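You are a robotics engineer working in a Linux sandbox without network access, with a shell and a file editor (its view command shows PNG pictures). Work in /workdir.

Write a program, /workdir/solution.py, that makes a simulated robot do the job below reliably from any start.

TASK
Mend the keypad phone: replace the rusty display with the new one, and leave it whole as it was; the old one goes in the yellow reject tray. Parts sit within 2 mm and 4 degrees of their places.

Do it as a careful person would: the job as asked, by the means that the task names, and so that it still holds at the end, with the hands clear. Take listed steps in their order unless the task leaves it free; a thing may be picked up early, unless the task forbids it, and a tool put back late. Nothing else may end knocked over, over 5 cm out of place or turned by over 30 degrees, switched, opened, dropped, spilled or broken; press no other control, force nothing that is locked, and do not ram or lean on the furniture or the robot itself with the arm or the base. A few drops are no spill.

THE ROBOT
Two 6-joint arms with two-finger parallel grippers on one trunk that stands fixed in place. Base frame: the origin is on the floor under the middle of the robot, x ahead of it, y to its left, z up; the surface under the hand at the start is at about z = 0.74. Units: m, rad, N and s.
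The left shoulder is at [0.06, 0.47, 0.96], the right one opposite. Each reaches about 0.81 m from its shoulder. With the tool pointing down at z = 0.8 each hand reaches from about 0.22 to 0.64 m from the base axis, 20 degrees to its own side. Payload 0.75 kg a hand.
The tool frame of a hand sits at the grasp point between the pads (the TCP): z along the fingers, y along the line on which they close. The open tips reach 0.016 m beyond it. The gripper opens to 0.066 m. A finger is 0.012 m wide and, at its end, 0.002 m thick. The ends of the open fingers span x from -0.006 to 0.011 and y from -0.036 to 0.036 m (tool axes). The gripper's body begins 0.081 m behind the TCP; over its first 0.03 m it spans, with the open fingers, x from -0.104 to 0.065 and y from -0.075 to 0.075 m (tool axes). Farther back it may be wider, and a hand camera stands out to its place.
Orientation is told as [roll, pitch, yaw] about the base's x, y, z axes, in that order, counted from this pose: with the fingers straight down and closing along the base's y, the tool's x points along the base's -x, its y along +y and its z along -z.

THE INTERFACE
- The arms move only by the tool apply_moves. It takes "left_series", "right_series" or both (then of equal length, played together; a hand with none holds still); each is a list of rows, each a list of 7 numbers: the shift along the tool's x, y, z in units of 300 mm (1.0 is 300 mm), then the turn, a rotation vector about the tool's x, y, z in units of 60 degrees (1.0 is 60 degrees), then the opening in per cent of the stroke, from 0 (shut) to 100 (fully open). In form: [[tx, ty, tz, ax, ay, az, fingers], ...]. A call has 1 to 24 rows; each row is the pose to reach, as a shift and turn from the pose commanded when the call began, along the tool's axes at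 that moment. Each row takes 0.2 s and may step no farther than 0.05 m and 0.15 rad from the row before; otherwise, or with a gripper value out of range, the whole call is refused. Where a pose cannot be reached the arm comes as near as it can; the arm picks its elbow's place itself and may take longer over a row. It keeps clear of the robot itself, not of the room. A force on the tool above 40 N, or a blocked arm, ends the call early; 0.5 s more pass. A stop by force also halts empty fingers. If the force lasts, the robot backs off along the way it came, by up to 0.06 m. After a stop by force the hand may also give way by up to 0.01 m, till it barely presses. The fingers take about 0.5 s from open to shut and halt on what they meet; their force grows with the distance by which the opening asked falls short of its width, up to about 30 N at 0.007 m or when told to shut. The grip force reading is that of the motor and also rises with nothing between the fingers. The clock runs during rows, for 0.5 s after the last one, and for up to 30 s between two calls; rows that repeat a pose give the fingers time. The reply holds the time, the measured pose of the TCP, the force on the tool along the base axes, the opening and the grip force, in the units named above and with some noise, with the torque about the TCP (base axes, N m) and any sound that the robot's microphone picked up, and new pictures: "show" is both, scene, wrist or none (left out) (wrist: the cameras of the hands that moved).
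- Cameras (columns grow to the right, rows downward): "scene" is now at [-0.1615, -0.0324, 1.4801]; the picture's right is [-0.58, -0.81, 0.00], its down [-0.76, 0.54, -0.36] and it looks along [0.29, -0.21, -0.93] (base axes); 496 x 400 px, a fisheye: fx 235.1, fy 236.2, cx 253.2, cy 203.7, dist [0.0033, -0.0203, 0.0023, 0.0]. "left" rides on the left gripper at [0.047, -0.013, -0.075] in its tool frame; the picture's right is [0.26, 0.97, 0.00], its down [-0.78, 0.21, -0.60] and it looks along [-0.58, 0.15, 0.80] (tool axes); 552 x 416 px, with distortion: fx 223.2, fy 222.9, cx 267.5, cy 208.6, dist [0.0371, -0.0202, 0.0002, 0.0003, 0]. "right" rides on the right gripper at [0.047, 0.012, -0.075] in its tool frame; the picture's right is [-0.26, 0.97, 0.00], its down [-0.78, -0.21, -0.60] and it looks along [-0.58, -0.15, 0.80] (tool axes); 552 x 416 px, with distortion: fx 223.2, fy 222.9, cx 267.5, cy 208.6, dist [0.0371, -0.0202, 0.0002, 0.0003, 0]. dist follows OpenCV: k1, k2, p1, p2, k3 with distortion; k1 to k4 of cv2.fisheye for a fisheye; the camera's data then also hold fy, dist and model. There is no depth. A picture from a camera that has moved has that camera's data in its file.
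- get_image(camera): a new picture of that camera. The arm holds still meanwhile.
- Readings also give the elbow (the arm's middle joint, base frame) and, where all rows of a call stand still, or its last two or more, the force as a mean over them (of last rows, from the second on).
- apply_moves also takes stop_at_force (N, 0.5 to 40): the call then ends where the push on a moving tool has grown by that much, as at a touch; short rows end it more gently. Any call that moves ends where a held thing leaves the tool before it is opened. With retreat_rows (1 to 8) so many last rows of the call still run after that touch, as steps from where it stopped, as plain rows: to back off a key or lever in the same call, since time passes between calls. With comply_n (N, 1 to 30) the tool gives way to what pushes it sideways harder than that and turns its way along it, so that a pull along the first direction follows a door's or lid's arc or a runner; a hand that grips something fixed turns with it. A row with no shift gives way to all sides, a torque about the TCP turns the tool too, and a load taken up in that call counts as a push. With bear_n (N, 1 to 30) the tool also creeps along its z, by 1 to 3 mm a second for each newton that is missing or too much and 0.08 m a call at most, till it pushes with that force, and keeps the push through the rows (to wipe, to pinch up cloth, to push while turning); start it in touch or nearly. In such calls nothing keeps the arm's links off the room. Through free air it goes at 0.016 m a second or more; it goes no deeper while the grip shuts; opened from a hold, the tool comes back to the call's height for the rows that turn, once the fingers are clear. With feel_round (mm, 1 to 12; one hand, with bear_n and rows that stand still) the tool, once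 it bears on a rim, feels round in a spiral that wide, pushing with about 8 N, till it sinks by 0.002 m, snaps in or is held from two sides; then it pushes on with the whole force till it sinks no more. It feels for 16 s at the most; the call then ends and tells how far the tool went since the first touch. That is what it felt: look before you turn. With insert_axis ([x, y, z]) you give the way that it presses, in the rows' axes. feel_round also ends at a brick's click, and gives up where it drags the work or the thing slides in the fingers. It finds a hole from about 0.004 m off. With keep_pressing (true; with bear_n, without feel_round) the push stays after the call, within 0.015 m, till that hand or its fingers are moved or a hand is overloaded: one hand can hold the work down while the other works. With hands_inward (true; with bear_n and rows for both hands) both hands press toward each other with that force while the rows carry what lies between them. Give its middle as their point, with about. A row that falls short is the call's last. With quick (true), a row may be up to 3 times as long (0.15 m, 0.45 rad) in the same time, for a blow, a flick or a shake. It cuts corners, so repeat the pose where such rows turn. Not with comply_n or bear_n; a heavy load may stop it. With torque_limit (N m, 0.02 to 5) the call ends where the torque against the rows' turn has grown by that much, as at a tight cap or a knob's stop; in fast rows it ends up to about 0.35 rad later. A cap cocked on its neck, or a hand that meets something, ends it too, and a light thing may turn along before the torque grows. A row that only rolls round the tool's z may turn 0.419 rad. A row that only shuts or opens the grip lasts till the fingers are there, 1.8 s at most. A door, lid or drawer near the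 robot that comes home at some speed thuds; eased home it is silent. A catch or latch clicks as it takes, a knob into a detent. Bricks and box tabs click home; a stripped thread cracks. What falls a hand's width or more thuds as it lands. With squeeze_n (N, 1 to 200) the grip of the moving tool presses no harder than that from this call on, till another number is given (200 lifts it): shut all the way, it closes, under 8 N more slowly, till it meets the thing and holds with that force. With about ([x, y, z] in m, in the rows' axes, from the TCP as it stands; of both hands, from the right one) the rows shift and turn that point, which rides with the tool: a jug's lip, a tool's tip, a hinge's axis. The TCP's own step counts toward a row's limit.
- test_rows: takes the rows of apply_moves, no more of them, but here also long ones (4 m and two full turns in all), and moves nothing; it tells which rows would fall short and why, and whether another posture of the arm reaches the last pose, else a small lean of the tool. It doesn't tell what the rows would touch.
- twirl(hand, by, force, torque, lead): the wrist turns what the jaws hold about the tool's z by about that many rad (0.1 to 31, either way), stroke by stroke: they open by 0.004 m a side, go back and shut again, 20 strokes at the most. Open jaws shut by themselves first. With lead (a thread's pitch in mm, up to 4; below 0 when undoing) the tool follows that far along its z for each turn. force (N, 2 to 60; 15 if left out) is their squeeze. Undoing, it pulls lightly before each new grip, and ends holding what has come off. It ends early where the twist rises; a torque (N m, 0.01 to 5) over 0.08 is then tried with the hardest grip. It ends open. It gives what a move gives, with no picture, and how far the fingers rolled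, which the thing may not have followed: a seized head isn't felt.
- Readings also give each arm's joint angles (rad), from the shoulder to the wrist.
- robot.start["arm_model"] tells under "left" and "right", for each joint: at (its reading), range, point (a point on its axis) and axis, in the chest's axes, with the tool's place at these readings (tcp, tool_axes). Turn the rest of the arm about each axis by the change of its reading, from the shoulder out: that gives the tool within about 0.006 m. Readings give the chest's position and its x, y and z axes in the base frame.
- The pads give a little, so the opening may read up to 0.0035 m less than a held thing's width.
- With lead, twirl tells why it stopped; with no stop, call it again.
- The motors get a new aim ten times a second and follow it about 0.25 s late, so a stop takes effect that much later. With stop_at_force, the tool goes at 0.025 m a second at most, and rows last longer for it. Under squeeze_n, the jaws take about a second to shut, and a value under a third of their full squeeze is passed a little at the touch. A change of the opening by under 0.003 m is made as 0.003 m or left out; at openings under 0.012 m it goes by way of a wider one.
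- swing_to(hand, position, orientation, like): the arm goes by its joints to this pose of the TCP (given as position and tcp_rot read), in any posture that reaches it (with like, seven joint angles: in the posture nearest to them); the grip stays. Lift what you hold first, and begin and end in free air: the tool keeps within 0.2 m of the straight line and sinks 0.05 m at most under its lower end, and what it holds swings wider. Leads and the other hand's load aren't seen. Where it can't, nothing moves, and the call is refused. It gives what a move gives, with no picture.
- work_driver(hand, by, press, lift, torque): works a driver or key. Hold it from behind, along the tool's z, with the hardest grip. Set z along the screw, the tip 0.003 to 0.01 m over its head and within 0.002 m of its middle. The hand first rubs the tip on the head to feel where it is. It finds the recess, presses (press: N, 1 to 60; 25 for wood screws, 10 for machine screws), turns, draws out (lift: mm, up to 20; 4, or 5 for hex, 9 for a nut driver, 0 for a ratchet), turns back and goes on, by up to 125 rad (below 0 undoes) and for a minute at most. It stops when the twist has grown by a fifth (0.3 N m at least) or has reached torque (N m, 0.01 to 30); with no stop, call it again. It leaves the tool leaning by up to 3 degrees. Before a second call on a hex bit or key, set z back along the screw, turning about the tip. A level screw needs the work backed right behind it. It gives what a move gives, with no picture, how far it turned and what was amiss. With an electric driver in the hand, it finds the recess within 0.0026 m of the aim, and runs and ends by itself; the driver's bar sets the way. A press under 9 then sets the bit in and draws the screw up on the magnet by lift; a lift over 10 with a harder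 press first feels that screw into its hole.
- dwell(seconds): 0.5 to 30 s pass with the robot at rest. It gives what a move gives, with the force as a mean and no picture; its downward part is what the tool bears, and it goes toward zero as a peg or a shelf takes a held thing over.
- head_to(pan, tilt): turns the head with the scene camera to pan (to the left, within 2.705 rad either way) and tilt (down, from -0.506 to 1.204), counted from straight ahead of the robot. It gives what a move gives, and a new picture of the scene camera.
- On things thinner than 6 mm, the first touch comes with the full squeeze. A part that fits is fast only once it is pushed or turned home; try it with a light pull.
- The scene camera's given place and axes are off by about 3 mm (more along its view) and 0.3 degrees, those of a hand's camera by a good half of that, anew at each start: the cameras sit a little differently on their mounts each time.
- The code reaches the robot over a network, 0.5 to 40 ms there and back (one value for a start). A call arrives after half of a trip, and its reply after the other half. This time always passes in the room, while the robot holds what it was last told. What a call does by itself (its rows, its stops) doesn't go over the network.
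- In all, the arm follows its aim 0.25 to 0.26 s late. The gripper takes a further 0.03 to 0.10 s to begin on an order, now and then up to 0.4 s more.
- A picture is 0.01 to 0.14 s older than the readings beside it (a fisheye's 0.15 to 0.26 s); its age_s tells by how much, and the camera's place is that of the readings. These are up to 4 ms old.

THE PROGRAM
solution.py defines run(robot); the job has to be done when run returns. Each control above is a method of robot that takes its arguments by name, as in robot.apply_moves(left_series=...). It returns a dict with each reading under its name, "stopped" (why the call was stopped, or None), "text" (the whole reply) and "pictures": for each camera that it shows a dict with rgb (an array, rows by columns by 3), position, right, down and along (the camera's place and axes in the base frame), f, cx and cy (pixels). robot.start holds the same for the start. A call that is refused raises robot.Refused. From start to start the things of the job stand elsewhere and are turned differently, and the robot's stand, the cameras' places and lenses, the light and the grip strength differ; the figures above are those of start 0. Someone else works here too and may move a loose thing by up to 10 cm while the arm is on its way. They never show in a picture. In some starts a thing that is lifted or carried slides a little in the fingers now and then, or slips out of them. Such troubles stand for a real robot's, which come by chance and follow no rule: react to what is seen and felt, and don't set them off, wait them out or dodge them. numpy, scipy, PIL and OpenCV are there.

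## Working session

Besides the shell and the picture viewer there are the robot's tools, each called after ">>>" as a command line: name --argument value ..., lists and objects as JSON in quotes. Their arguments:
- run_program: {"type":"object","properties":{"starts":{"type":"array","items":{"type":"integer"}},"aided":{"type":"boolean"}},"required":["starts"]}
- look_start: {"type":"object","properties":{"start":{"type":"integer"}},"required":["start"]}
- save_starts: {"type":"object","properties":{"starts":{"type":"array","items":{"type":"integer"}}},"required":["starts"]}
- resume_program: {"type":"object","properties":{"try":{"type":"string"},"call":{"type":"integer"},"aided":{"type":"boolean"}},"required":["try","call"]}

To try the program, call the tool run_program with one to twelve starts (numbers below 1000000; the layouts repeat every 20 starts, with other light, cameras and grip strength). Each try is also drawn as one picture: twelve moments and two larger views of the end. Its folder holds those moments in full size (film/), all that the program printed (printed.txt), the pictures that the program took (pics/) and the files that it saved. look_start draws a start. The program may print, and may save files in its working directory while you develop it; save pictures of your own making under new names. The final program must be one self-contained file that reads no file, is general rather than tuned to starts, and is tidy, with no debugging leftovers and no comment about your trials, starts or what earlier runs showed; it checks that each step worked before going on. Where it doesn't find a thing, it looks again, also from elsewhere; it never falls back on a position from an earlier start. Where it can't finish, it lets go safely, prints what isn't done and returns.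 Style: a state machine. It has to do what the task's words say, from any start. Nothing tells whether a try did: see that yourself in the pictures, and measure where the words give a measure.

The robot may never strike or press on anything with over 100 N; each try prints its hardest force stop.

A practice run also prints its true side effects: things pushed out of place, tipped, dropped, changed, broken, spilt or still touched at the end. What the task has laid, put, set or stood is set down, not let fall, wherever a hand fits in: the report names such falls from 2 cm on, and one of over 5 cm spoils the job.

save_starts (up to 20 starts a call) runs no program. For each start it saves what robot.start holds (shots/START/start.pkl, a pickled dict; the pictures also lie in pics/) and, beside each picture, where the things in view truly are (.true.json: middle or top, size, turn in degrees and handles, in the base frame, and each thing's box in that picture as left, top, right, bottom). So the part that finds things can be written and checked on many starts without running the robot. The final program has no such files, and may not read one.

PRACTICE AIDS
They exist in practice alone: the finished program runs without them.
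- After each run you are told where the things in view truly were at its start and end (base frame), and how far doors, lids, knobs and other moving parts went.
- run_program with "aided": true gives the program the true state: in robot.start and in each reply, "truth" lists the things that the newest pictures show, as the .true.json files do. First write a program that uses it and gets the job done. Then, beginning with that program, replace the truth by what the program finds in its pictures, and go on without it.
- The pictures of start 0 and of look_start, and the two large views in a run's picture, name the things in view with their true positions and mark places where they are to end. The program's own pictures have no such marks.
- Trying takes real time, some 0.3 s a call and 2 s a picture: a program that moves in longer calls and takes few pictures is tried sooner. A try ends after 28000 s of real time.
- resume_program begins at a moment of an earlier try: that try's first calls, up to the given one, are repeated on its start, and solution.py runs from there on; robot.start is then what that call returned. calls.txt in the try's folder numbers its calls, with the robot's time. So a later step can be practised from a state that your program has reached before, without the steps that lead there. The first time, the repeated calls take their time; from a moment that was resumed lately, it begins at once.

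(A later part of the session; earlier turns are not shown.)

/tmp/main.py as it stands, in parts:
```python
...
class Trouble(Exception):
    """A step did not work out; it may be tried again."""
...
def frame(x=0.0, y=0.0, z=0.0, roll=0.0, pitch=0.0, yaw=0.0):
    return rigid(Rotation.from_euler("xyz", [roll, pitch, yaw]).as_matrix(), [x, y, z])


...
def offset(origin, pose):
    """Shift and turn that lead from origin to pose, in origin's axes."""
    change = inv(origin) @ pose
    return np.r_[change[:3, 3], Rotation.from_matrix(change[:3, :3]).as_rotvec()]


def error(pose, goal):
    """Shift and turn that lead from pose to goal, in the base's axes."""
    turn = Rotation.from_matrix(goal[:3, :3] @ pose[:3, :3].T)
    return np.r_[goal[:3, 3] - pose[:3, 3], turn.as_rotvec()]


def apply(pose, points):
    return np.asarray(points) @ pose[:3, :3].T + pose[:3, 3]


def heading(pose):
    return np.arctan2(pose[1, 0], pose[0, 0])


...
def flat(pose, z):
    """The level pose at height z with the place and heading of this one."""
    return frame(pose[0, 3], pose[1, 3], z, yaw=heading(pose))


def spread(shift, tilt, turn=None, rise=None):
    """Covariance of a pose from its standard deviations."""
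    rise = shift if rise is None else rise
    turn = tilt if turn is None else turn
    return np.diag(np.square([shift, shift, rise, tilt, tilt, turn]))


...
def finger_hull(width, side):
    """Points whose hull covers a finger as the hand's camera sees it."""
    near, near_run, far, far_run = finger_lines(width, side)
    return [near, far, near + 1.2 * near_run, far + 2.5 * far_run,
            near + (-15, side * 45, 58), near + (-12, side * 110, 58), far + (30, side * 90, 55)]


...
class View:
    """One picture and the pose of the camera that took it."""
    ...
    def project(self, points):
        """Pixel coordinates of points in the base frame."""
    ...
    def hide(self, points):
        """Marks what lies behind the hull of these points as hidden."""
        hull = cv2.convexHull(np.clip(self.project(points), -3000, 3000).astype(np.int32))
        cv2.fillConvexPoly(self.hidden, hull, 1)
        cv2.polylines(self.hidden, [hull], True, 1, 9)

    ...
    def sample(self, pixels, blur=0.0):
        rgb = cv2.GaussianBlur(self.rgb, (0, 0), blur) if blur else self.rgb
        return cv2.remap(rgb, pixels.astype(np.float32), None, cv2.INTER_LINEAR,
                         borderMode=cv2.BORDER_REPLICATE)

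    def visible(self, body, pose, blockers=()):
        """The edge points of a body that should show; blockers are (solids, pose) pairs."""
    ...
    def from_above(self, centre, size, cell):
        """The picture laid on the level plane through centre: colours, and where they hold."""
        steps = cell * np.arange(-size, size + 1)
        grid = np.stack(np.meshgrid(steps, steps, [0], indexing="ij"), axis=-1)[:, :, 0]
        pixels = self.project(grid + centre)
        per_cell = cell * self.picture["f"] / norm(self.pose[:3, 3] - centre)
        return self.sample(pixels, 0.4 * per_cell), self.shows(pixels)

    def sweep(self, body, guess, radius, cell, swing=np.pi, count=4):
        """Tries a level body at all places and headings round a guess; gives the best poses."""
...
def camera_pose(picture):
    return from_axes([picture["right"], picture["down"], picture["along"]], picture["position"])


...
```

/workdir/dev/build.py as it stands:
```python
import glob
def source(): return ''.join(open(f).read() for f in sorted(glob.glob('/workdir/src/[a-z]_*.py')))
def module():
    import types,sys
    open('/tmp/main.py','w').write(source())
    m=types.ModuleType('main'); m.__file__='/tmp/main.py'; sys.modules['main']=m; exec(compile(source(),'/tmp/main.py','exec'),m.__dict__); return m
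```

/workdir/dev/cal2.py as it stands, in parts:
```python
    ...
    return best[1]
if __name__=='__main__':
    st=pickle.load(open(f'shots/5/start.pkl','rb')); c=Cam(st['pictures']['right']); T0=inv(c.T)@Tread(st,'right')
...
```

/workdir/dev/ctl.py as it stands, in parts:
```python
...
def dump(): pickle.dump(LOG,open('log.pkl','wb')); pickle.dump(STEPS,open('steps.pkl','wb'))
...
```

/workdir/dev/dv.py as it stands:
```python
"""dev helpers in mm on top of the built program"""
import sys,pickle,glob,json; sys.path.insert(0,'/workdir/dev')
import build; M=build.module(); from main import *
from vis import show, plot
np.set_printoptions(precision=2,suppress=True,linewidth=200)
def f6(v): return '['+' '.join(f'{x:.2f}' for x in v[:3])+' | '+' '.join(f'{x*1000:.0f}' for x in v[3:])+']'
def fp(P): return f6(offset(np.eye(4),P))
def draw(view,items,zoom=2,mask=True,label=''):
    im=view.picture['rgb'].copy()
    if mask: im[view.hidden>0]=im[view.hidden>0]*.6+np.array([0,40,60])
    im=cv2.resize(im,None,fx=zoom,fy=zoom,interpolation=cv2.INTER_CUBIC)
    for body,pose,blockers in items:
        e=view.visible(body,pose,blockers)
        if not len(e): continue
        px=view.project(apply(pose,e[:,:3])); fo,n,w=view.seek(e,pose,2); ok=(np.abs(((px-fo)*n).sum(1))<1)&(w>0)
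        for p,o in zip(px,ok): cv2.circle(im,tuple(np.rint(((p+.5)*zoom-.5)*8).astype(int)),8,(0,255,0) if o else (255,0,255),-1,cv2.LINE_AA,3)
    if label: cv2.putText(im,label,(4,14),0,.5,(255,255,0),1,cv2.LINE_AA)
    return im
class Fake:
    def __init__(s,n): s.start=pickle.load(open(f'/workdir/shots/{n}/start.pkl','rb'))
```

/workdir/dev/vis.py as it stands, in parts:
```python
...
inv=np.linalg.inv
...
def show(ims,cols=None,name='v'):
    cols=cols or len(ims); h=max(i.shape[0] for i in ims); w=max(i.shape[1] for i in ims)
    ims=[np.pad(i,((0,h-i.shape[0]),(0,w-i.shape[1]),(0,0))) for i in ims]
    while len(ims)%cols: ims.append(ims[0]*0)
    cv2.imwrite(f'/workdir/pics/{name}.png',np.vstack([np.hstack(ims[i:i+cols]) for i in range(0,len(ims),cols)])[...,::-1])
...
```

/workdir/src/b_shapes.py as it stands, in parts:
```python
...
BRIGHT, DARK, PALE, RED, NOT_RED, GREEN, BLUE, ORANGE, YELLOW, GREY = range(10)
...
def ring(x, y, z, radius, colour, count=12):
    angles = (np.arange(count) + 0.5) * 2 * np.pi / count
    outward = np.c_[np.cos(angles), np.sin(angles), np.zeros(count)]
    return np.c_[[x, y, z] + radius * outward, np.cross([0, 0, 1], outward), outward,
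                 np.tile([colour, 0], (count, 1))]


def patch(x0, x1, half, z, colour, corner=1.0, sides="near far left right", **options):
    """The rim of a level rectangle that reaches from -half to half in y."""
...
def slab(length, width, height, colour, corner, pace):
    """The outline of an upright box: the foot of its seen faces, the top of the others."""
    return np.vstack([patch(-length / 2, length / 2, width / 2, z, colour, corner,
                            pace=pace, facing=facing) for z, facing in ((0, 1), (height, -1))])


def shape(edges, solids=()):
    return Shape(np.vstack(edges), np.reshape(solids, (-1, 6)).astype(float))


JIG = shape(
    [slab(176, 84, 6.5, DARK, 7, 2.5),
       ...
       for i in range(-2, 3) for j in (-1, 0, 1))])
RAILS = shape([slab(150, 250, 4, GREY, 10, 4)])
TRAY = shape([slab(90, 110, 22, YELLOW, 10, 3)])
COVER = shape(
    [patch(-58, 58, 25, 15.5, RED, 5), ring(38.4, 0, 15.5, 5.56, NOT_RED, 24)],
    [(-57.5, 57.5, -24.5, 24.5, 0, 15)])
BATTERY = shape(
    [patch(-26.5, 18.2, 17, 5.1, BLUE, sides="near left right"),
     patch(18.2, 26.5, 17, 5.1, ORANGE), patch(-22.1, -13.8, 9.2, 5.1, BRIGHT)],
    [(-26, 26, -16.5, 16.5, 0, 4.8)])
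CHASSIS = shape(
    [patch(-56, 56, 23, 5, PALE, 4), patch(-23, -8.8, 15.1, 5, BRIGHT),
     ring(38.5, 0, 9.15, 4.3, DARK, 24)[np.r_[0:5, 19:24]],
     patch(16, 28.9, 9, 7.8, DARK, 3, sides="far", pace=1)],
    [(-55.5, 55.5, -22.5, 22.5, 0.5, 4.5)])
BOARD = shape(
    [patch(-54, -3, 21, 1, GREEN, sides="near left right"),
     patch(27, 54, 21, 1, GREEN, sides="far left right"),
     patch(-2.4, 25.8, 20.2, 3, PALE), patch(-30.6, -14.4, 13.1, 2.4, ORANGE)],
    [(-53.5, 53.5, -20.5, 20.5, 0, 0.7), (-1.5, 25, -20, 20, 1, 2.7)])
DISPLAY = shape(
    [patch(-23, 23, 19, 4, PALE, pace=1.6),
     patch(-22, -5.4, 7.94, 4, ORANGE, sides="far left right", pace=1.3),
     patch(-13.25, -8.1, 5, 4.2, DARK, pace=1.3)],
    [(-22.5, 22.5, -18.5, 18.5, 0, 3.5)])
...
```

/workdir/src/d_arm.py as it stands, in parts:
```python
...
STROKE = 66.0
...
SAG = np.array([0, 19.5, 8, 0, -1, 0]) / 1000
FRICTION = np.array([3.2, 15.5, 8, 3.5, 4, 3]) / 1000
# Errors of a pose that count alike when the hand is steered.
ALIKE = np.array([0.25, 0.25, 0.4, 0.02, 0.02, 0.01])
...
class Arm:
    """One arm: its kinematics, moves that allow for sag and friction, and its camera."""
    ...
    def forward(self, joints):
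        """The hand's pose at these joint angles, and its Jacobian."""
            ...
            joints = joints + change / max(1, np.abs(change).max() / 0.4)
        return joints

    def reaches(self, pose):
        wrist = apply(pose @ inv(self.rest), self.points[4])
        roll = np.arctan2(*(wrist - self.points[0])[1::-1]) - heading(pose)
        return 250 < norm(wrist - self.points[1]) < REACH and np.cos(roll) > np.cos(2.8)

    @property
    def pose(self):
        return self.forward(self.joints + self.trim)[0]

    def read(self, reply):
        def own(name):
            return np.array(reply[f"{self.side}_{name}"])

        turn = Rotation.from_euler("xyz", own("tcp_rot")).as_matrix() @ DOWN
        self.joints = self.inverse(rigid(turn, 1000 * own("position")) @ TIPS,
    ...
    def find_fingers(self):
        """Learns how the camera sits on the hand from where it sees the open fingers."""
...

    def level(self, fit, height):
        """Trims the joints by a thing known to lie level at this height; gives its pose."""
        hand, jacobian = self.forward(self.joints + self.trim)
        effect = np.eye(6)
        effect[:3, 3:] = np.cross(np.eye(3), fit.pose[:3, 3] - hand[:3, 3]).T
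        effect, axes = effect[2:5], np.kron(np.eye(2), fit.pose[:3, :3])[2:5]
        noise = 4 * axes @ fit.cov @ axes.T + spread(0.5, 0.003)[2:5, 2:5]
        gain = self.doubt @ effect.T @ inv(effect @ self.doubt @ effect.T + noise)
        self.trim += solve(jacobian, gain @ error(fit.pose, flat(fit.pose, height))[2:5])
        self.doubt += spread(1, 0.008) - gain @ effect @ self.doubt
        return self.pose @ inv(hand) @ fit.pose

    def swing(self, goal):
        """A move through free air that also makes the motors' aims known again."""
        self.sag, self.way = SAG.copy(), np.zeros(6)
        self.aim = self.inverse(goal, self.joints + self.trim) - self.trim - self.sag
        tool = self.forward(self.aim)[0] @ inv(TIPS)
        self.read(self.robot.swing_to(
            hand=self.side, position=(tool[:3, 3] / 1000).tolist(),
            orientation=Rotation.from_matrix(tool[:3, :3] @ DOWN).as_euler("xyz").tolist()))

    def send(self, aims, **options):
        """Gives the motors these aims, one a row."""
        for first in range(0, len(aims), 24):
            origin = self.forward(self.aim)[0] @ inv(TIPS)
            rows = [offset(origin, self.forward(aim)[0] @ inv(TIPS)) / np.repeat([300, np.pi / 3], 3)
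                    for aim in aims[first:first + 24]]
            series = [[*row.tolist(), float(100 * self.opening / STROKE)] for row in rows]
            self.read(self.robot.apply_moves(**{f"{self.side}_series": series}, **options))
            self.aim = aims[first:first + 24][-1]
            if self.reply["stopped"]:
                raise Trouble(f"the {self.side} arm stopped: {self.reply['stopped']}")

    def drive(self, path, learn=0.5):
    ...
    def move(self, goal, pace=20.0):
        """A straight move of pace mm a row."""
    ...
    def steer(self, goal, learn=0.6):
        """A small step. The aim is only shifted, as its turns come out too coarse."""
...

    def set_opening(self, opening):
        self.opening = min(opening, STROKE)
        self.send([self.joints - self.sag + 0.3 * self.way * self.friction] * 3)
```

View /workdir/pics/v.png

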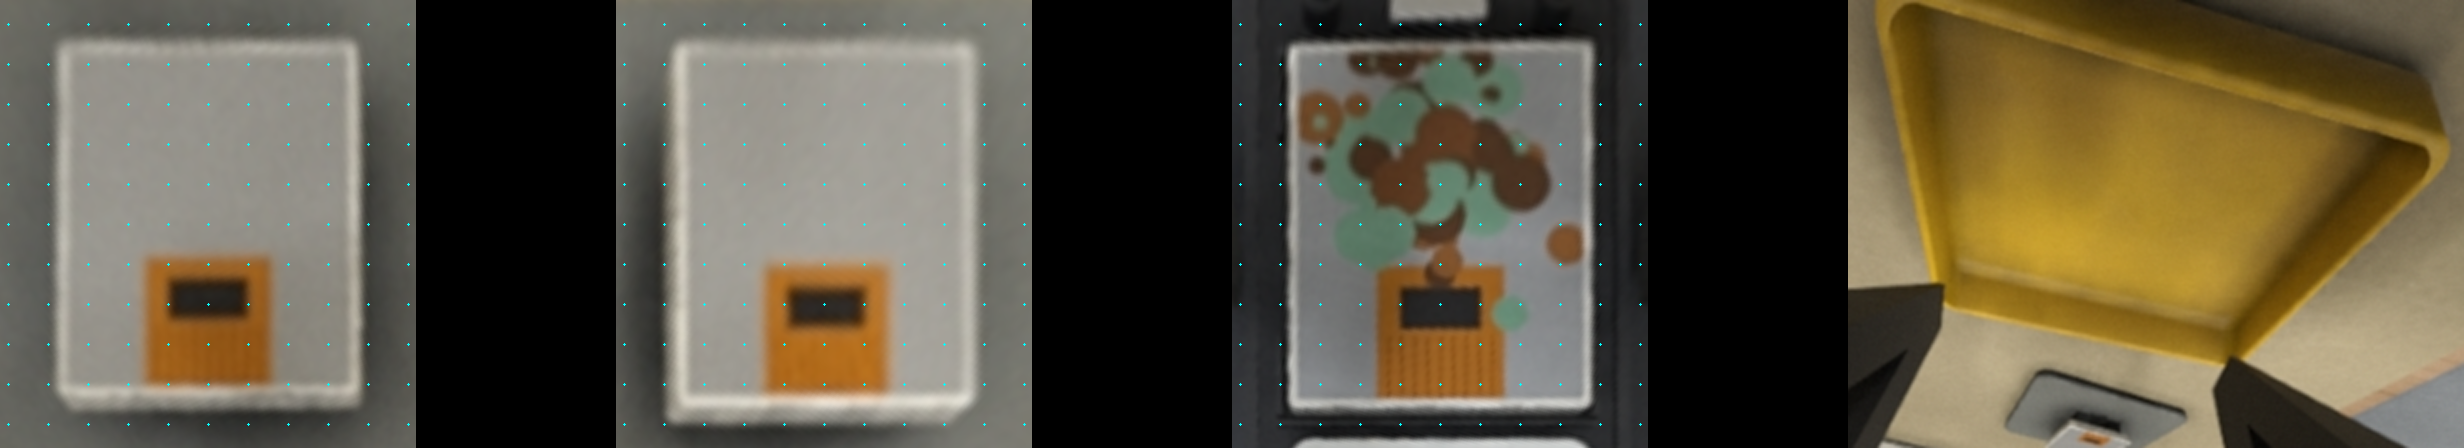

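```bash
cd /workdir; python3 - <<'E'
s=open('src/b_shapes.py').read()
s=s.replace("""    [patch(-23, 23, 19, 4, PALE, pace=1.6),
""","""    [patch(-23, 23, 19, 4, PALE, facing=-1), patch(-21.7, 21.7, 17.7, 4, DARK),
""")
a=s.index('JIG = shape('); b=s.index('RAILS = shape')
s=s[:a]+'''# The jig with the phone's front shell and keypad in it; its frame sits on the table.
JIG = shape(
    [slab(176, 84, 6.5, DARK, 7, 2.5),
     patch(-69.3, -58.4, 17, 29.1, ORANGE), patch(58.4, 69.3, 17, 29.1, ORANGE),
     *(ring(x, y, 6.5, 3.35, BRIGHT) for x in (-76.4, 76.4) for y in (-32.2, 32.2)),
     patch(-46.4, -6.2, 19.1, 32.9, BRIGHT, 4),
     *(ring(-26.24 + 7.01 * i, 12.03 * j, 32.9, 1.43, DARK, 4)
       for i in range(-2, 3) for j in (-1, 0, 1))],
    [(-57, 57, -24, 24, 26, 29.5), (-69, 69, -16.8, 16.8, 7, 28), (70, 96, -9, 9, 18, 38)])
'''+s[b:]
open('src/b_shapes.py','w').write(s)

s=open('src/d_arm.py').read()
s=s.replace('''# Errors of a pose that count''','''STIFFNESS = np.array([115, 262, 235, 70, 90, 12]) * 1000.0      # N mm per rad
# Errors of a pose that count''')
s=s.replace('''            if self.reply["stopped"]:
''','''            if self.reply["stopped"]:
                self.aim, self.sag = self.joints, SAG.copy()
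''')
a=s.index('    def set_opening')
s=s[:a]+'''    def push(self, force, torque=(0, 0, 0)):
        """Bears with this force and torque (base axes) on whatever holds the hand back."""
        load = self.forward(self.joints + self.trim)[1].T @ np.r_[force, torque] / STIFFNESS
        self.way = np.sign(load)
        self.send([self.joints - SAG + load + np.clip(3 * load, -FRICTION, FRICTION)] * 2)

    def set_opening(self, opening):
        """Sets the fingers, with the joints bearing on nothing."""
        self.opening, self.way = min(opening, STROKE), np.zeros(6)
        self.send([self.joints - self.sag] * 4)
'''
open('src/d_arm.py','w').write(s)
E
cat > src/e_things.py <<'E'


# ---------------------------------------------------------------- things

FOUND, SURE = 0.6, 0.8          # scores from which a fit is taken, and taken at once


class Thing:
    """Something whose pose is followed from picture to picture."""

    def __init__(self, name, body, heights=(0,)):
        self.name, self.body = name, body
        self.heights = TABLE + np.array(heights, float)         # at which it may rest
        self.cell = norm(body.edges[:, :2], axis=1).max() / 25
        self.pose = self.cov = self.sighting = None

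    def merit(self, view, fit):
        return fit.score * min(1.0, 4 * fit.count / len(self.body.edges))

    def take(self, view, fits):
        """Takes the best of these fits if it is good enough."""
        best = max(fits, key=lambda fit: self.merit(view, fit))
        if self.merit(view, best) < FOUND:
            return False
        self.pose, self.cov, self.sighting = best.pose, best.cov, inv(view.pose) @ best.pose
        return True

    def search(self, view, guess, blockers, radius=60):
        """Finds the thing anywhere round a guess."""
        starts = [guess]
        for z in self.heights:
            starts += [pose for _, pose in view.sweep(self.body, flat(guess, z), radius,
                                                      self.cell, count=2)]
        fits = [view.fit(self.body, start, spread(4, 0.05), blockers, 10) for start in starts]
        return self.take(view, fits)

    def track(self, view, blockers):
        """Finds the thing close to where it should be."""
        moved = offset(self.sighting, inv(view.pose) @ self.pose)
        way = min(norm(moved[:3]) + 200 * norm(moved[3:]), 100)
        cov = self.cov + spread(0.15 + 0.03 * way, 0.002 + 0.0002 * way)
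        fits = [view.fit(self.body, self.pose, cov, blockers, 3 + 0.07 * way)]
        if self.merit(view, fits[0]) < SURE:
            others = [view.fit(self.body, self.pose @ frame(x, y, yaw=yaw), cov + spread(2, 0.04),
                               blockers)
                      for x, y, yaw in [(0, 0, 0), (4, 0, 0), (-4, 0, 0), (0, 3, 0), (0, -3, 0),
                                        (0, 0, 0.07), (0, 0, -0.07)]]
            fits += [fit for fit in others if fit.score > fits[0].score + 0.08]
        return self.take(view, fits)


class Part(Thing):
    """A part of the phone.

    size: length, width and height; seat: its x and z in the jig's frame; hold: x and z of
    the fingertips in its own frame; guide: how far over its seat it meets its first guide;
    slot: its x and y on the rails; snap: the force that takes it home, if it needs one.
    """

    def __init__(self, name, body, size, seat, hold, guide, slot=(0, 0), snap=0):
        super().__init__(name, body, (0, 15, seat[1]))
        self.size, self.hold, self.guide, self.snap = np.array(size), hold, guide, snap
        self.seat, self.slot = frame(seat[0], 0, seat[1]), frame(*slot, 15)
        self.corners = np.array(list(product((-0.5, 0.5), (-0.5, 0.5), (0,)))) * size

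    def grasp(self, lean):
        """The hand's pose in the part's frame, its wrist leaning back by so much."""
        return frame(self.hold[0], 0, self.hold[1] + 4 * abs(np.sin(lean)), pitch=-lean)


class Display(Part):
    def __init__(self, name, rusty):
        super().__init__(name, DISPLAY, (46, 38, 4), (21, 29), (0, 1.4), 4)
        self.rusty = rusty

    def merit(self, view, fit):
        """A display counts only if its back is spotted, or plain, as this one's is."""
        grid = np.stack(np.meshgrid(np.arange(-2, 19), np.arange(-14, 15), [4]), axis=-1)[:, :, 0]
        rgb = view.sample(view.project(apply(fit.pose, grid))).reshape(-1, 3)
        tint = (rgb[:, 0] - rgb[:, 1]) / (rgb.sum(axis=1) + 30)
        return super().merit(view, fit) * ((np.std(tint) > 0.02) == self.rusty)
E
cat > src/f_mender.py <<'E'


# ---------------------------------------------------------------- the job

CARRY = TABLE + 60              # a part's underside clears everything at this height
TRAVEL = TABLE + 85             # and so do the empty fingers
LEANS = sorted(np.arange(-0.3, 0.46, 0.05), key=lambda lean: abs(lean - 0.01))
TRIES = 10                      # rounds of the state machine that one move may take


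class Mender:
    """The state machine. Each state is a method that returns the next state."""

    def __init__(self, robot):
        self.robot = robot
        self.arms = [Arm(robot, "right"), Arm(robot, "left")]
        self.jig, self.rails, self.tray = (
            Thing("jig", JIG), Thing("rails", RAILS), Thing("reject tray", TRAY))
        self.stack = [
            Part("cover", COVER, (116, 50, 15.5), (0, 30), (-10, 5), 10, (0, -92), snap=20),
            Part("battery", BATTERY, (53, 34, 5), (-16.6, 39), (0, 1.8), 4, (0, -30)),
            Part("chassis", CHASSIS, (112, 46, 5), (0, 34), (-12, 1.5), 4, (0, 27), snap=12),
            Part("board", BOARD, (108, 42, 3), (0, 33), (-10, -1.8), 4, (6, 88))]
        old, new = Display("rusty display", True), Display("new display", False)
        self.parts = [*self.stack, old, new]
        self.moves = [*((part, self.rails) for part in self.stack), (old, self.tray),
                      *((part, self.jig) for part in [new, *self.stack[::-1]])]
        self.arm = None         # the arm that is out over the table
        self.grip = None        # the held part's pose in the hand
        self.lean = self.goal = self.relayed = None
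        self.tries = 0

    @property
    def part(self):
        return self.moves[0][0]

    @property
    def place(self):
        return self.moves[0][1]

    def run(self):
        state = self.survey
        while state:
            try:
                state = state()
            except (Trouble, self.robot.Refused) as trouble:
                print(f"{self.part.name} to {self.place.name}: {trouble}")
                state = self.recover

    # -- states

    def survey(self):
        """Finds the phone, and where its parts are to go."""
        for arm in self.arms:
            arm.find_fingers()
            self.park(arm)
        cover = self.stack[0]
        self.find(cover)
        for part in self.parts[1:-1]:
            part.pose = cover.pose @ inv(cover.seat) @ part.seat
        self.jig.pose = cover.pose @ inv(cover.seat)
        self.find(self.jig)
        for part in self.parts[1:-1]:
            part.pose = self.jig.pose @ part.seat
        return self.look

    def look(self):
        """Sees where the part is, and so what is left to do with it."""
        part, place = self.part, self.place
        self.tries += 1
        if self.tries > TRIES:
            return self.finish
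        if place.pose is None:
            self.find(place)
        self.find(part)
        if self.arrived():
            return self.advance
        self.plan()
        return self.pick

    def advance(self):
        self.moves.pop(0)
        self.tries = 0
        return self.look if self.moves else self.finish

    def pick(self):
        arm, part = self.arm, self.part
        grasp = part.grasp(self.lean)
        arm.set_opening(part.size[1] + 13)
        self.travel(frame(z=30) @ part.pose @ grasp)
        for height in (part.size[2] - part.hold[1] + 6, 3.5):
            self.watch(part)
            arm.move(frame(z=height) @ part.pose @ grasp, 5)
        for _ in range(8):
            self.watch(part)
            miss = offset(part.pose @ grasp, arm.pose)
            if norm(miss[:3] / [1.5, 0.8, 0.5]) < 1.2 or arm.force[2] > 5:
                break
            arm.steer(part.pose @ grasp)
        arm.set_opening(0)
        if abs(arm.width - part.size[1] + 1.1) > 2:
            raise Trouble("the fingers did not close on it")
        self.watch(part)
        self.grip = inv(arm.pose) @ part.pose
        self.lift()
        return self.insert if self.place is self.jig and not self.relayed else self.lay

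    def lay(self):
        """Sets the held part down on the rails, in the tray or on the table."""
        arm = self.arm
        self.carry(self.goal)
        if not self.relayed:
            spot = inv(self.place.pose) @ self.goal
            self.watch(self.part, self.place)
            self.goal = flat(self.place.pose @ spot, self.goal[2, 3])
        arm.move(frame(z=7) @ self.goal @ inv(self.grip), 6)
        for height in np.arange(5, -9, -1.3):
            arm.steer(frame(z=height) @ self.goal @ inv(self.grip))
            if arm.force[2] > 4 or (inv(self.goal) @ arm.pose @ self.grip)[2, 3] > height + 2.5:
                break
        self.release()
        return self.look

    def insert(self):
        """Lowers the held part into its seat, watching it and the jig."""
        part = self.part
        self.carry(self.jig.pose @ part.seat)
        for _ in range(4):
            self.hover(part.guide + 4)
            if self.glide():
                break
            self.lift()
        self.release()
        return self.look

    def recover(self):
        self.tries += 1
        return self.finish

    def finish(self):
        for arm in self.arms:
            self.park(arm)
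        for part, place in self.moves:
            print(f"not done: {part.name} to {place.name}")

    # -- judging and planning

    def arrived(self):
        part, place = self.part, self.place
        where = offset(place.pose, part.pose)
        if place is self.rails:
            return norm(where[:2] - part.slot[:2, 3]) < 15
        if place is self.tray:
            return np.all(np.abs(where[:2]) < 25) and where[2] < 10
        return norm(where[:3] - part.seat[:3, 3]) < 5

    def goals(self):
        """The poses in which the part may end."""
        if self.place is self.tray:
            return [flat(self.tray.pose, TABLE + 4) @ frame(yaw=yaw)
                    for yaw in sorted(np.arange(-1.6, 1.7, 0.4), key=abs)]
        return [self.place.pose @ (self.part.seat if self.place is self.jig else self.part.slot)]

    def transfer(self, source, goals):
        """An arm, a lean and a goal with which the part gets there in one grasp, or None."""
        for lean, arm, goal in product(LEANS, self.arms, goals):
            grasp = self.part.grasp(lean)
            if all(arm.reaches(flat(pose, z) @ grasp) for pose in (source, goal)
                   for z in (pose[2, 3], CARRY)):
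                return arm, lean, goal
        return None

    def plan(self):
        """Chooses the grasp; where no arm reaches both ends, the part is handed on by the table."""
        part, goals = self.part, self.goals()
        way = self.transfer(part.pose, goals)
        self.relayed = way is None
        if self.relayed:
            spots = [spot for spot in self.bare_spots() if self.transfer(spot, goals)]
            way = self.transfer(part.pose, spots)
        if way is None:
            raise Trouble("no arm reaches")
        arm, self.lean, self.goal = way
        if arm is not self.arm and not self.inspect(arm, part, part.pose):
            raise Trouble("the other hand's camera does not show it")

    def bare_spots(self):
        """Poses between the arms round which the head's camera shows plain table, roomiest first."""
        centre, size, cell = np.array([350, 0, TABLE]), 45, 4
        rgb, _ = self.overview().from_above(centre, size, cell)
        rgb = cv2.GaussianBlur(np.log(rgb + 20), (0, 0), 1)
        plain = norm(np.gradient(rgb, axis=(0, 1)), axis=(0, 3)) < 0.04
        room = cell * cv2.distanceTransform(plain.astype(np.uint8), cv2.DIST_L2, 5)
        cells = sorted(product(range(20, 66, 3), range(21, 70, 3)), key=lambda ij: -room[ij])
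        return [frame(*(centre + cell * np.array([i - size, j - size, 0])),
                      yaw=heading(self.jig.pose))
                for i, j in cells[:25] if room[i, j] > 40]

    # -- looking

    def overview(self):
        """The head camera's view, with the arms out of the way."""
        if self.arm:
            self.park(self.arm)
        picture = self.robot.get_image(camera="scene")["pictures"]["scene"]
        return View(picture, camera_pose(picture))

    def guesses(self, thing):
        """Where to look: where it last was, then what the head's camera suggests."""
        if thing.pose is not None:
            yield thing.pose
        view = self.overview()
        found = [hit for z in thing.heights
                 for hit in view.sweep(thing.body, frame(400, -100, z), 420, 4, count=3)]
        for _, pose in sorted(found, key=lambda hit: -hit[0])[:5]:
            yield pose

    def find(self, thing):
        for guess in self.guesses(thing):
            arms = sorted(self.arms, key=lambda arm: arm.distance(guess) - 100 * (arm is self.arm))
            if any(self.inspect(arm, thing, guess) for arm in arms):
                return
        raise Trouble(f"the {thing.name} is not to be seen")

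    def inspect(self, arm, thing, guess):
        """Looks at a place from above; tells whether the thing is there."""
        for _ in range(3):
            guess = flat(guess, guess[2, 3])
            if np.cos(heading(guess)) < 0 and not isinstance(thing, Part):
                guess = guess @ frame(yaw=np.pi)
            stances = (guess @ frame(pitch=-lean) @ frame(-25, 0, 95) for lean in LEANS)
            stance = next(filter(arm.reaches, stances), None)
            if stance is None:
                return False
            self.take_over(arm)
            self.travel(stance)
            view = arm.view()
            if not thing.search(view, guess, self.blockers(thing)):
                return False
            moved, guess = offset(guess, thing.pose), thing.pose
            if norm(moved[:2]) < 20 and abs(moved[5]) < 0.3:
                break
        self.view = view
        if thing is not self.tray:
            height = min(thing.heights, key=lambda z: abs(z - thing.pose[2, 3]))
            thing.pose = arm.level(thing.pose, thing.cov, height)
        return True

    def blockers(self, thing):
        """What may hide the thing: the parts that lie higher."""
        lowest = -np.inf if not isinstance(thing, Part) or thing.pose is None else thing.pose[2, 3]
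        return [(part.body.solids, part.pose) for part in self.parts
                if part is not thing and part.pose is not None and part.pose[2, 3] > lowest + 2
                and (thing.pose is not None or not isinstance(thing, Part)) and self.exposed(part, thing)]

    def exposed(self, part, thing):
        return not isinstance(thing, Part)

    def watch(self, *things):
        """Takes a picture and brings the poses of these things up to date."""
        view, part = self.arm.view(), self.part
        if self.grip is not None:
            part.pose = self.arm.pose @ self.grip
        for thing in things:
            if not thing.track(view, self.blockers(thing)):
                raise Trouble(f"the {thing.name} is not where it was")
        if self.grip is not None:
            self.grip = inv(self.arm.pose) @ part.pose

    # -- moving

    def park(self, arm):
        if arm is self.arm:
            arm.move(frame(z=max(TRAVEL + 30 - arm.pose[2, 3], 0)) @ arm.pose)
            self.arm = None
        arm.swing(frame(300, 400 if arm.side == "left" else -400, 960))

    def take_over(self, arm):
        if self.arm is not arm:
            if self.arm:
                self.park(self.arm)
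            self.arm = arm

    def travel(self, goal):
        """Moves the hand to a pose by a way that clears everything."""
        arm = self.arm
        if norm((goal - arm.pose)[:2, 3]) > 40:
            for pose in (arm.pose, goal):
                if pose[2, 3] < TRAVEL - 10:
                    arm.move(frame(z=TRAVEL - pose[2, 3]) @ pose)
        arm.move(goal)

    def lift(self):
        """Draws the held part straight up out of whatever holds it."""
        arm, start = self.arm, self.arm.pose
        arm.move(frame(z=4) @ start, 2)
        for force in (5, 8, 12, 16, 22):
            if arm.pose[2, 3] > start[2, 3] + 2.5:
                break
            arm.push((0, 0, force))
        else:
            raise Trouble("it does not come off")
        arm.move(frame(z=self.part.guide + 8) @ start, 3)

    def carry(self, goal):
        """Brings the held part over a goal, low but clear of everything."""
        for pose in (self.arm.pose @ self.grip, goal):
            self.arm.move(flat(pose, CARRY) @ inv(self.grip), 15)

    def seat_miss(self):
        """Looks, and tells how far the held part is off its seat."""
        self.watch(self.part, self.jig)
        return offset(self.jig.pose @ self.part.seat, self.part.pose)

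    def over_seat(self, height):
        return self.jig.pose @ self.part.seat @ frame(z=height) @ inv(self.grip)

    def hover(self, height):
        """Brings the held part square over its seat."""
        self.seat_miss()
        for _ in range(6):
            self.arm.move(self.over_seat(height), 5)
            miss = self.seat_miss() - [0, 0, height, 0, 0, 0]
            if np.all(np.abs(miss) < [1.2, 1.2, 1.5, 0.015, 0.015, 0.005]):
                break

    def glide(self):
        """Steers the held part down; tells whether it came to rest on its seat."""
        arm, part = self.arm, self.part
        miss = self.seat_miss()
        height = miss[2]
        for _ in range(30):
            aside = norm(miss[:2])
            height -= 1.2 if aside < 0.5 or height < part.guide else 0.3
            arm.steer(self.over_seat(height))
            miss = self.seat_miss()
            if arm.force[2] > 5 or miss[2] > height + 2.5:
                break
        return miss[2] < 1.2 + 2 * bool(part.snap)

    def release(self):
        arm, part = self.arm, self.part
        part.pose, self.grip = arm.pose @ self.grip, None
        arm.set_opening(part.size[1] + 8)
        arm.move(frame(z=25) @ arm.pose, 6)


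def run(robot):
    Mender(robot).run()
E
python3 - <<'E'
s=open('/workdir/src/d_arm.py').read()
s=s.replace('''    def level(self, fit, height):
        """Trims the joints by a thing known to lie level at this height; gives its pose."""''','''    def level(self, seen, cov, height):
        """Trims the joints by a thing known to lie level at this height; gives its pose."""''')
a=s.index('    def level'); b=s.index('    def swing')
s=s[:a]+s[a:b].replace('fit.pose','seen').replace('fit.cov','cov')+s[b:]
s=s.replace('''    @property
    def pose(self):''','''    def distance(self, pose):
        return norm(pose[:2, 3] - self.points[0, :2])

    @property
    def pose(self):''')
open('/workdir/src/d_arm.py','w').write(s)
s=open('/workdir/src/f_mender.py').read()
a=s.index('    def blockers'); b=s.index('    def watch')
s=s[:a]+'''    def blockers(self, thing):
        """What may hide the jig, the rails or the tray: the parts."""
        return [(part.body.solids, part.pose) for part in self.parts
                if part.pose is not None and not isinstance(thing, Part)]

'''+s[b:]
open('/workdir/src/f_mender.py','w').write(s)
E
cat > dev/hook.py <<'E'
"""wraps the built program with logging"""
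from dv import *
import time,os,traceback
LOG=[]; REC=[]; S={}
def log(*a): LOG.append(' '.join(str(x) for x in a))
def truth(name):
    key={'cover':'battery cover','battery':'battery','chassis':'inner chassis','board':'board','jig':'front shell'}.get(name,name)
    for t in S.get('truth') or []:
        if t['name']==key or (name=='board' and 'circuit' in t['name']): return f" T{np.round(1000*np.array(t['centre'][:2])).astype(int)} z{t['foot_top_z'][0]*1000:.0f} y{t['yaw']+90:.0f} t{t['tilt']}"
    return ''
class Rob:
    def __init__(s,r): s.r=r; s.start=r.start; s.Refused=r.Refused; s.n=0
    def __getattr__(s,k):
        def f(**kw):
            s.n+=1; rep=getattr(s.r,k)(**kw)
            if rep.get('truth') is not None and k=='get_image': S['truth']=rep['truth']
            for l in rep.get('text','').split('\n'):
                if l.startswith('heard'): log('   ##',l)
            if rep.get('stopped'): log('   ## STOP',rep['stopped'][:150])
            return rep
        return f
def wrap(cls,name,after=None,before=None):
    f=getattr(cls,name)
    def g(self,*a,**k):
        if before: before(self,*a,**k)
        r=f(self,*a,**k)
        if after: after(self,r,*a,**k)
        return r
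    g.__name__=name; setattr(cls,name,g)
def took(t,ok,view,fits):
    b=max(fits,key=lambda f:t.merit(view,f)); m=S['m']
    log(f"    #{S['r'].n} {t.name} {'ok' if ok else 'NO'} {b.score:.2f}/{b.count} n{len(fits)} {fp(b.pose)}{truth(t.name)}")
    REC.append(dict(n=S['r'].n,name=t.name,ok=ok,pose=b.pose,cov=b.cov,score=b.score,cam=view.pose,pic={k:v for k,v in view.picture.items() if k!='rgb'},blockers=m.blockers(t),hand=m.arm.pose,width=m.arm.width,side=m.arm.side,state=S.get('state'),held=m.grip is not None,truth=S.get('truth')))
wrap(Thing,'take',took)
def st(n):
    def f(m,*a): S['state']=n; log(f"#{S['r'].n} == {n}",*( (m.part.name,'>',m.place.name) if m.moves else ()))
    return f
for n in ('survey','look','pick','lay','insert','press','recover','finish'):
    if hasattr(Mender,n): wrap(Mender,n,before=st(n))
for n in ('hover','glide','lift','release','feel'):
    if hasattr(Mender,n): wrap(Mender,n,before=lambda m,*a,n=n: log('  --',n))
wrap(Mender,'seat_miss',lambda m,r: log('  miss',f6(r)))
wrap(Mender,'plan',lambda m,r: log('  plan',m.arm.side,f'{m.lean:.2f}','relay' if m.relayed else '',fp(m.goal)))
def moved(n):
    return lambda a,r,g,*x,**k: log(f'  {n}',f6(error(g,a.pose)),'f',a.force)
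wrap(Arm,'move',moved('move')); wrap(Arm,'steer',moved('steer'))
wrap(Arm,'push',lambda a,r,*x: log('  push',*map(np.array,x),fp(a.pose),'f',a.force))
wrap(Arm,'set_opening',lambda a,r,o: log(f'  open {o} -> {a.width:.1f}',fp(a.pose),'f',a.force))
wrap(Arm,'level',lambda a,r,p,c,h: log('  level',a.side,f6(error(p,r)),'trim',(a.trim*1000).round(0)))
def go(robot,prepare=None):
    S['r']=r=Rob(robot); t=time.time()
    try:
        S['m']=m=Mender(r)
        M.print=lambda *a: (log('PRINT',*a),print(*a))
        if prepare: prepare(m)
        m.run()
    except Exception: log(traceback.format_exc()); print(traceback.format_exc()[-700:])
    finally:
        open('log.txt','w').write('\n'.join(LOG)+'\n'); pickle.dump(REC,open('rec.pkl','wb'))
E
cat > solution.py <<'E'
import sys; sys.path.insert(0,'/workdir/dev')
import hook
def run(robot): hook.go(robot)
E
python3 -c "import solution"
```

```text
(no output)
```

>>> run_program --starts '[0]' --aided true

```text
start 0: the program ran to its end; ended at 40 s after 35 calls; force stops 0; side effects: kp cover is still touched; picture: runs/021_start0/film.png
truly, at the start (base frame, m): new display middle [0.464, 0.107, 0.757], turned -99.0 degrees; front shell middle [0.385, -0.11, 0.771], turned -90.0 degrees; battery cover middle [0.385, -0.11, 0.778], turned -90.0 degrees; rejects top [0.305, 0.08, 0.744], turned -87.0 degrees; yellow reject tray middle [0.305, 0.08, 0.751], turned -87.0 degrees; parts board middle [0.355, -0.31, 0.747], turned -90.0 degrees; parts board middle [0.464, 0.107, 0.747], turned -98.0 degrees; yellow small plug middle [0.431, 0.354, 0.744], turned -90.0 degrees; leaflet middle [0.686, -0.011, 0.873], turned -98.0 degrees; orange keypad phone middle [0.546, 0.328, 0.772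], turned -90.0 degrees; yellow lead middle [0.289, 0.375, 0.742]; yellow wide plug middle [0.431, 0.396, 0.744], turned -90.0 degrees
truly, at the end (base frame, m): new display middle [0.464, 0.107, 0.757], turned -99.0 degrees; blue battery middle [0.369, -0.11, 0.781], turned -90.0 degrees; front shell middle [0.385, -0.11, 0.771], turned -90.0 degrees; inner chassis middle [0.385, -0.11, 0.777], turned -90.0 degrees; battery cover middle [0.311, -0.397, 0.967], turned -88.0 degrees; rejects top [0.305, 0.08, 0.744], turned -87.0 degrees; yellow lead middle [0.289, 0.375, 0.742]; parts board middle [0.355, -0.31, 0.747], turned -90.0 degrees; yellow wide plug middle [0.431, 0.396, 0.744], turned -90.0 degrees; yellow small plug middle [0.431, 0.354, 0.744], turned -90.0 degrees; brown pin plug middle [0.435, 0.472, 0.744], turned -90.0 degrees; orange keypad phone middle [0.546, 0.328, 0.772], turned -90.0 degrees; purple phone middle [0.567, 0.416, 0.772], turned -90.0 degrees; green phone middle [0.564, 0.504, 0.772], turned -90.0 degrees; yellow reject tray middle [0.305, 0.08, 0.751], turned -87.0 degrees; parts board middle [0.464, 0.107, 0.747], turned -98.0 degrees
cover to rails: the rails is not where it was
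not done: cover to rails
not done: battery to rails
not done: chassis to rails
not done: board to rails
not done: rusty display to reject tray
not done: new display to jig
not done: board to jig
not done: chassis to jig
not done: battery to jig
not done: cover to jig
```

```bash
cd /workdir; cat > dev/ov.py <<'E'
import sys; sys.path.insert(0,'/workdir/dev')
from dv import *
BODY={'jig':JIG,'rails':RAILS,'reject tray':TRAY,'cover':COVER,'battery':BATTERY,'chassis':CHASSIS,'board':BOARD,'rusty display':DISPLAY,'new display':DISPLAY}
def rundir(r): return glob.glob(f'/workdir/runs/{int(r):03d}_*')[0]
def recs(r): return pickle.load(open(rundir(r)+'/rec.pkl','rb'))
def viewof(r,e):
    rgb=cv2.imread(f"{rundir(r)}/pics/{e['n']+e.get('n0',0):03d}_{e['side']}.png")[...,::-1].copy()
    v=View({**e['pic'],'rgb':rgb},e['cam'])
    for s in (-1,1): v.hide(apply(e['hand'],finger_hull(e['width'],s)))
    return v
def overlay(r,n,R=None,zoom=1,crop=None,plain=False):
    R=R or recs(r); es=[e for e in R if e['n']>=n]; es=[e for e in es if e['n']==es[0]['n']]
    im=draw(viewof(r,es[0]),[] if plain else [(BODY[e['name']],e['pose'],e['blockers']) for e in es],zoom,mask=False)
    if crop: im=np.ascontiguousarray(im[int(crop[2]*zoom):int(crop[3]*zoom),int(crop[0]*zoom):int(crop[1]*zoom)])
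    cv2.putText(im,f"{r}#{es[0]['n']} "+' '.join(f"{e['name']} {e['score']:.2f}" for e in es),(4,14),0,.45,(255,255,0),1,cv2.LINE_AA)
    return im
if __name__=='__main__':
    a=sys.argv[1:]; z='-z' in a; p='-p' in a; a=[x for x in a if x[0]!='-']; ims=[]
    for x in a[1:]:
        r,n=x.split(':') if ':' in x else (a[0],x)
        ims.append(overlay(r,int(n),zoom=2 if z else 1,crop=(120,400,0,280) if z else None,plain=p))
    show(ims,min(len(ims),3))
E
cat runs/021_start0/log.txt | cut -c1-150; ls runs/021_start0/pics | head -30; python3 dev/ov.py 21 8 10 32
```

```text
#0 == survey cover > rails
  move [-0.40 0.69 0.30 | 5 -0 -4] f [-2.5 -2.6  0.6]
    #7 cover ok 1.00/170 n7 [375.83 -114.66 770.01 | 31 50 -29] T[ 385 -110] z770 y0 t0
  level right [4.11 -0.93 0.79 | -12 -43 1] trim [ 19. -10.  20. -46. -26.  37.]
  move [0.03 -1.28 -1.85 | -6 3 1] f [0.6 0.6 1.5]
    #9 jig ok 1.00/217 n3 [381.56 -116.17 739.99 | 3 20 -31] T[ 385 -110] z766 y0 t0
  level right [1.51 -0.21 -0.06 | -3 -16 0] trim [ 26. -15.  30. -62. -40.  52.]
#9 == look cover > rails
  move [0.46 0.18 2.97 | 2 -0 -0] f [ 0.5  1.3 -2.3]
  move [0.41 0.85 1.52 | 5 -6 2] f [-2.2 -1.   1. ]
    #14 rails ok 0.99/129 n3 [350.71 -315.76 739.72 | -3 4 -29]
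  level right [0.27 0.15 0.23 | 2 -3 0] trim [ 26. -17.  32. -62. -43.  52.]
  move [-0.26 1.31 -1.29 | -4 6 2] f [-2.3 -3.2  0.5]
    #16 cover ok 1.00/170 n7 [382.58 -115.69 770.74 | 6 -0 -31] T[ 385 -110] z770 y0 t0
  level right [-0.14 -0.03 -0.44 | -0 2 0] trim [ 26. -16.  31. -61. -42.  51.]
  plan right -0.00  [348.36 -407.55 755.05 | -1 1 -29]
#16 == pick cover > rails
  open 63.0 -> 63.0 [355.24 -114.18 863.74 | -7 4 -26] f [0.7 1.3 0.6]
  move [-0.21 -2.63 -1.33 | -6 0 -0] f [-0.2 -0.5  1.4]
    #19 cover ok 1.00/170 n1 [383.08 -115.06 770.04 | 4 7 -31] T[ 385 -110] z770 y0 t0
  move [0.57 -0.73 0.53 | -2 -5 1] f [-2.  -2.   0.8]
    #21 cover ok 1.00/170 n1 [383.14 -114.65 770.54 | 5 5 -31] T[ 385 -110] z770 y0 t0
  move [-0.72 0.02 -0.88 | 1 6 -3] f [ 0.  -0.4  1.6]
    #23 cover ok 1.00/170 n1 [383.02 -114.67 770.61 | 7 3 -30] T[ 385 -110] z770 y0 t0
  steer [0.22 -0.47 0.33 | 0 5 -2] f [0.  0.2 0.2]
    #25 cover ok 1.00/170 n1 [383.19 -114.54 770.52 | 8 2 -30] T[ 385 -110] z770 y0 t0
   ## heard: pop
  open 0 -> 49.2 [373.45 -114.64 775.78 | 8 7 -33] f [ 0.4  0.6 -0.5]
    #27 cover ok 1.00/147 n1 [383.39 -114.87 770.54 | 7 1 -30] T[ 385 -110] z770 y0 t0
  -- lift
  move [0.11 0.54 0.17 | 0 0 -1] f [ 1.4  0.1 -3.1]
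  move [0.39 0.11 -0.39 | -1 -0 4] f [ 0.2  1.  -2.2]
#29 == lay cover > rails
  move [-0.24 -0.20 -0.07 | 7 0 -5] f [ 0.3  0.4 -2.2]
  move [2.60 0.52 4.47 | 0 -14 5] f [ 1.8  0.9 -0.9]
    #32 cover ok 1.00/147 n1 [350.57 -407.07 804.57 | -0 -16 -24] T[ 355 -404] z805 y0 t1
    #32 rails NO 0.00/6 n1 [350.99 -315.60 739.94 | -1 1 -29]
PRINT cover to rails: the rails is not where it was
#32 == recover cover > rails
#32 == finish cover > rails
  move [-0.14 0.03 1.96 | 1 -2 -7] f [-0.1  0.  -3. ]
PRINT not done: cover to rails
PRINT not done: battery to rails
PRINT not done: chassis to rails
PRINT not done: board to rails
PRINT not done: rusty display to reject tray
PRINT not done: new display to jig
PRINT not done: board to jig
PRINT not done: chassis to jig
PRINT not done: battery to jig
PRINT not done: cover to jig
000_left.json
000_left.png
000_right.json
000_right.png
000_scene.json
000_scene.png
001_right.json
001_right.png
003_left.json
003_left.png
005_scene.json
005_scene.png
007_right.json
007_right.png
010_right.json
010_right.png
013_scene.json
013_scene.png
015_right.json
015_right.png
018_right.json
018_right.png
021_right.json
021_right.png
023_right.json
023_right.png
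026_right.json
026_right.png
028_right.json
028_right.png[ WARN:0@0.405] global loadsave.cpp:275 findDecoder imread_('/workdir/runs/021_start0/pics/009_right.png'): can't open/read file: check file path/integrity
Traceback (most recent call last):
  File "/workdir/dev/ov.py", line 21, in <module>
    ims.append(overlay(r,int(n),zoom=2 if z else 1,crop=(120,400,0,280) if z else None,plain=p))
               ~~~~~~~^^^^^^^^^^^^^^^^^^^^^^^^^^^^^^^^^^^^^^^^^^^^^^^^^^^^^^^^^^^^^^^^^^^^^^^^^
  File "/workdir/dev/ov.py", line 13, in overlay
    im=draw(viewof(r,es[0]),[] if plain else [(BODY[e['name']],e['pose'],e['blockers']) for e in es],zoom,mask=False)
            ~~~~~~^^^^^^^^^
  File "/workdir/dev/ov.py", line 7, in viewof
    rgb=cv2.imread(f"{rundir(r)}/pics/{e['n']+e.get('n0',0):03d}_{e['side']}.png")[...,::-1].copy()
        ~~~~~~~~~~~~~~~~~~~~~~~~~~~~~~~~~~~~~~~~~~~~~~~~~~~~~~~~~~~~~~~~~~~~~~~~~~^^^^^^^^^^
TypeError: 'NoneType' object is not subscriptable
```

```bash
cd /workdir; head -12 runs/021_start0/calls.txt | cut -c1-150; python3 - <<'E'
s=open('/workdir/dev/hook.py').read()
s=s.replace("s.n=0\n","s.n=0; s.pics=0\n").replace("s.n+=1; rep","s.n+=1; s.pics+=k=='get_image'; rep").replace("REC.append(dict(n=S['r'].n,","REC.append(dict(n=S['r'].n,k=S['r'].pics,")
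open('/workdir/dev/hook.py','w').write(s)
s=open('/workdir/dev/ov.py').read()
s=s.replace("""cv2.imread(f"{rundir(r)}/pics/{e['n']+e.get('n0',0):03d}_{e['side']}.png")""","""cv2.imread(files(r)[e['k']-1])""")
s=s.replace("def viewof","""def files(r): return sorted([f for f in glob.glob(rundir(r)+'/pics/*.png') if '/000_' not in f],key=lambda f:int(f.split('/')[-1].split('_')[0]))
def viewof""")
open('/workdir/dev/ov.py','w').write(s)
s=open('/workdir/src/e_things.py').read()
s=s.replace('''        """Finds the thing close to where it should be."""
''','''        """Finds the thing close to where it should be; one that is out of sight stays put."""
        if len(view.visible(self.body, self.pose, blockers)) < len(self.body.edges) / 6:
            return True
''').replace("4 * fit.count / len","6 * fit.count / len")
open('/workdir/src/e_things.py','w').write(s)
E
```

```text
1 0.1 s get_image
2 1.6 s swing_to
3 1.7 s get_image
4 3.6 s swing_to
5 3.6 s get_image
6 8.1 s apply_moves
7 8.1 s get_image
8 9.7 s apply_moves
9 9.7 s get_image
10 11.2 s apply_moves
11 12.7 s swing_to
12 12.8 s get_image
```

>>> run_program --starts '[0]' --aided true

```text
start 0: the program ran to its end; ended at 631 s after 740 calls; force stops 0; side effects: none; picture: runs/022_start0/film.png
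truly, at the start (base frame, m): new display middle [0.464, 0.107, 0.757], turned -99.0 degrees; front shell middle [0.385, -0.11, 0.771], turned -90.0 degrees; battery cover middle [0.385, -0.11, 0.778], turned -90.0 degrees; rejects top [0.305, 0.08, 0.744], turned -87.0 degrees; yellow reject tray middle [0.305, 0.08, 0.751], turned -87.0 degrees; parts board middle [0.355, -0.31, 0.747], turned -90.0 degrees; parts board middle [0.464, 0.107, 0.747], turned -98.0 degrees; yellow small plug middle [0.431, 0.354, 0.744], turned -90.0 degrees; leaflet middle [0.686, -0.011, 0.873], turned -98.0 degrees; orange keypad phone middle [0.546, 0.328, 0.772], turned -90.0 degrees; yellow lead middle [0.289, 0.375, 0.742]; yellow wide plug middle [0.431, 0.396, 0.744], turned -90.0 degrees
truly, at the end (base frame, m): new display middle [0.406, -0.11, 0.771], turned -90.0 degrees; front shell middle [0.385, -0.11, 0.771], turned -90.0 degrees; inner chassis middle [0.385, -0.11, 0.779], turned -90.0 degrees; battery cover middle [0.386, -0.103, 0.782], turned -90.0 degrees; rusty display middle [0.305, 0.08, 0.746], turned -178.0 degrees; rejects top [0.305, 0.08, 0.744], turned -87.0 degrees; yellow lead middle [0.289, 0.375, 0.742]; parts board middle [0.355, -0.31, 0.747], turned -90.0 degrees; yellow wide plug middle [0.431, 0.396, 0.744], turned -90.0 degrees; yellow small plug middle [0.431, 0.354, 0.744], turned -90.0 degrees; orange keypad phone middle [0.546, 0.328, 0.772], turned -90.0 degrees; purple phone middle [0.567, 0.416, 0.772], turned -90.0 degrees; green phone middle [0.564, 0.504, 0.772], turned -90.0 degrees; yellow reject tray middle [0.305, 0.08, 0.751], turned -87.0 degrees; parts board middle [0.464, 0.107, 0.747], turned -98.0 degrees
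```

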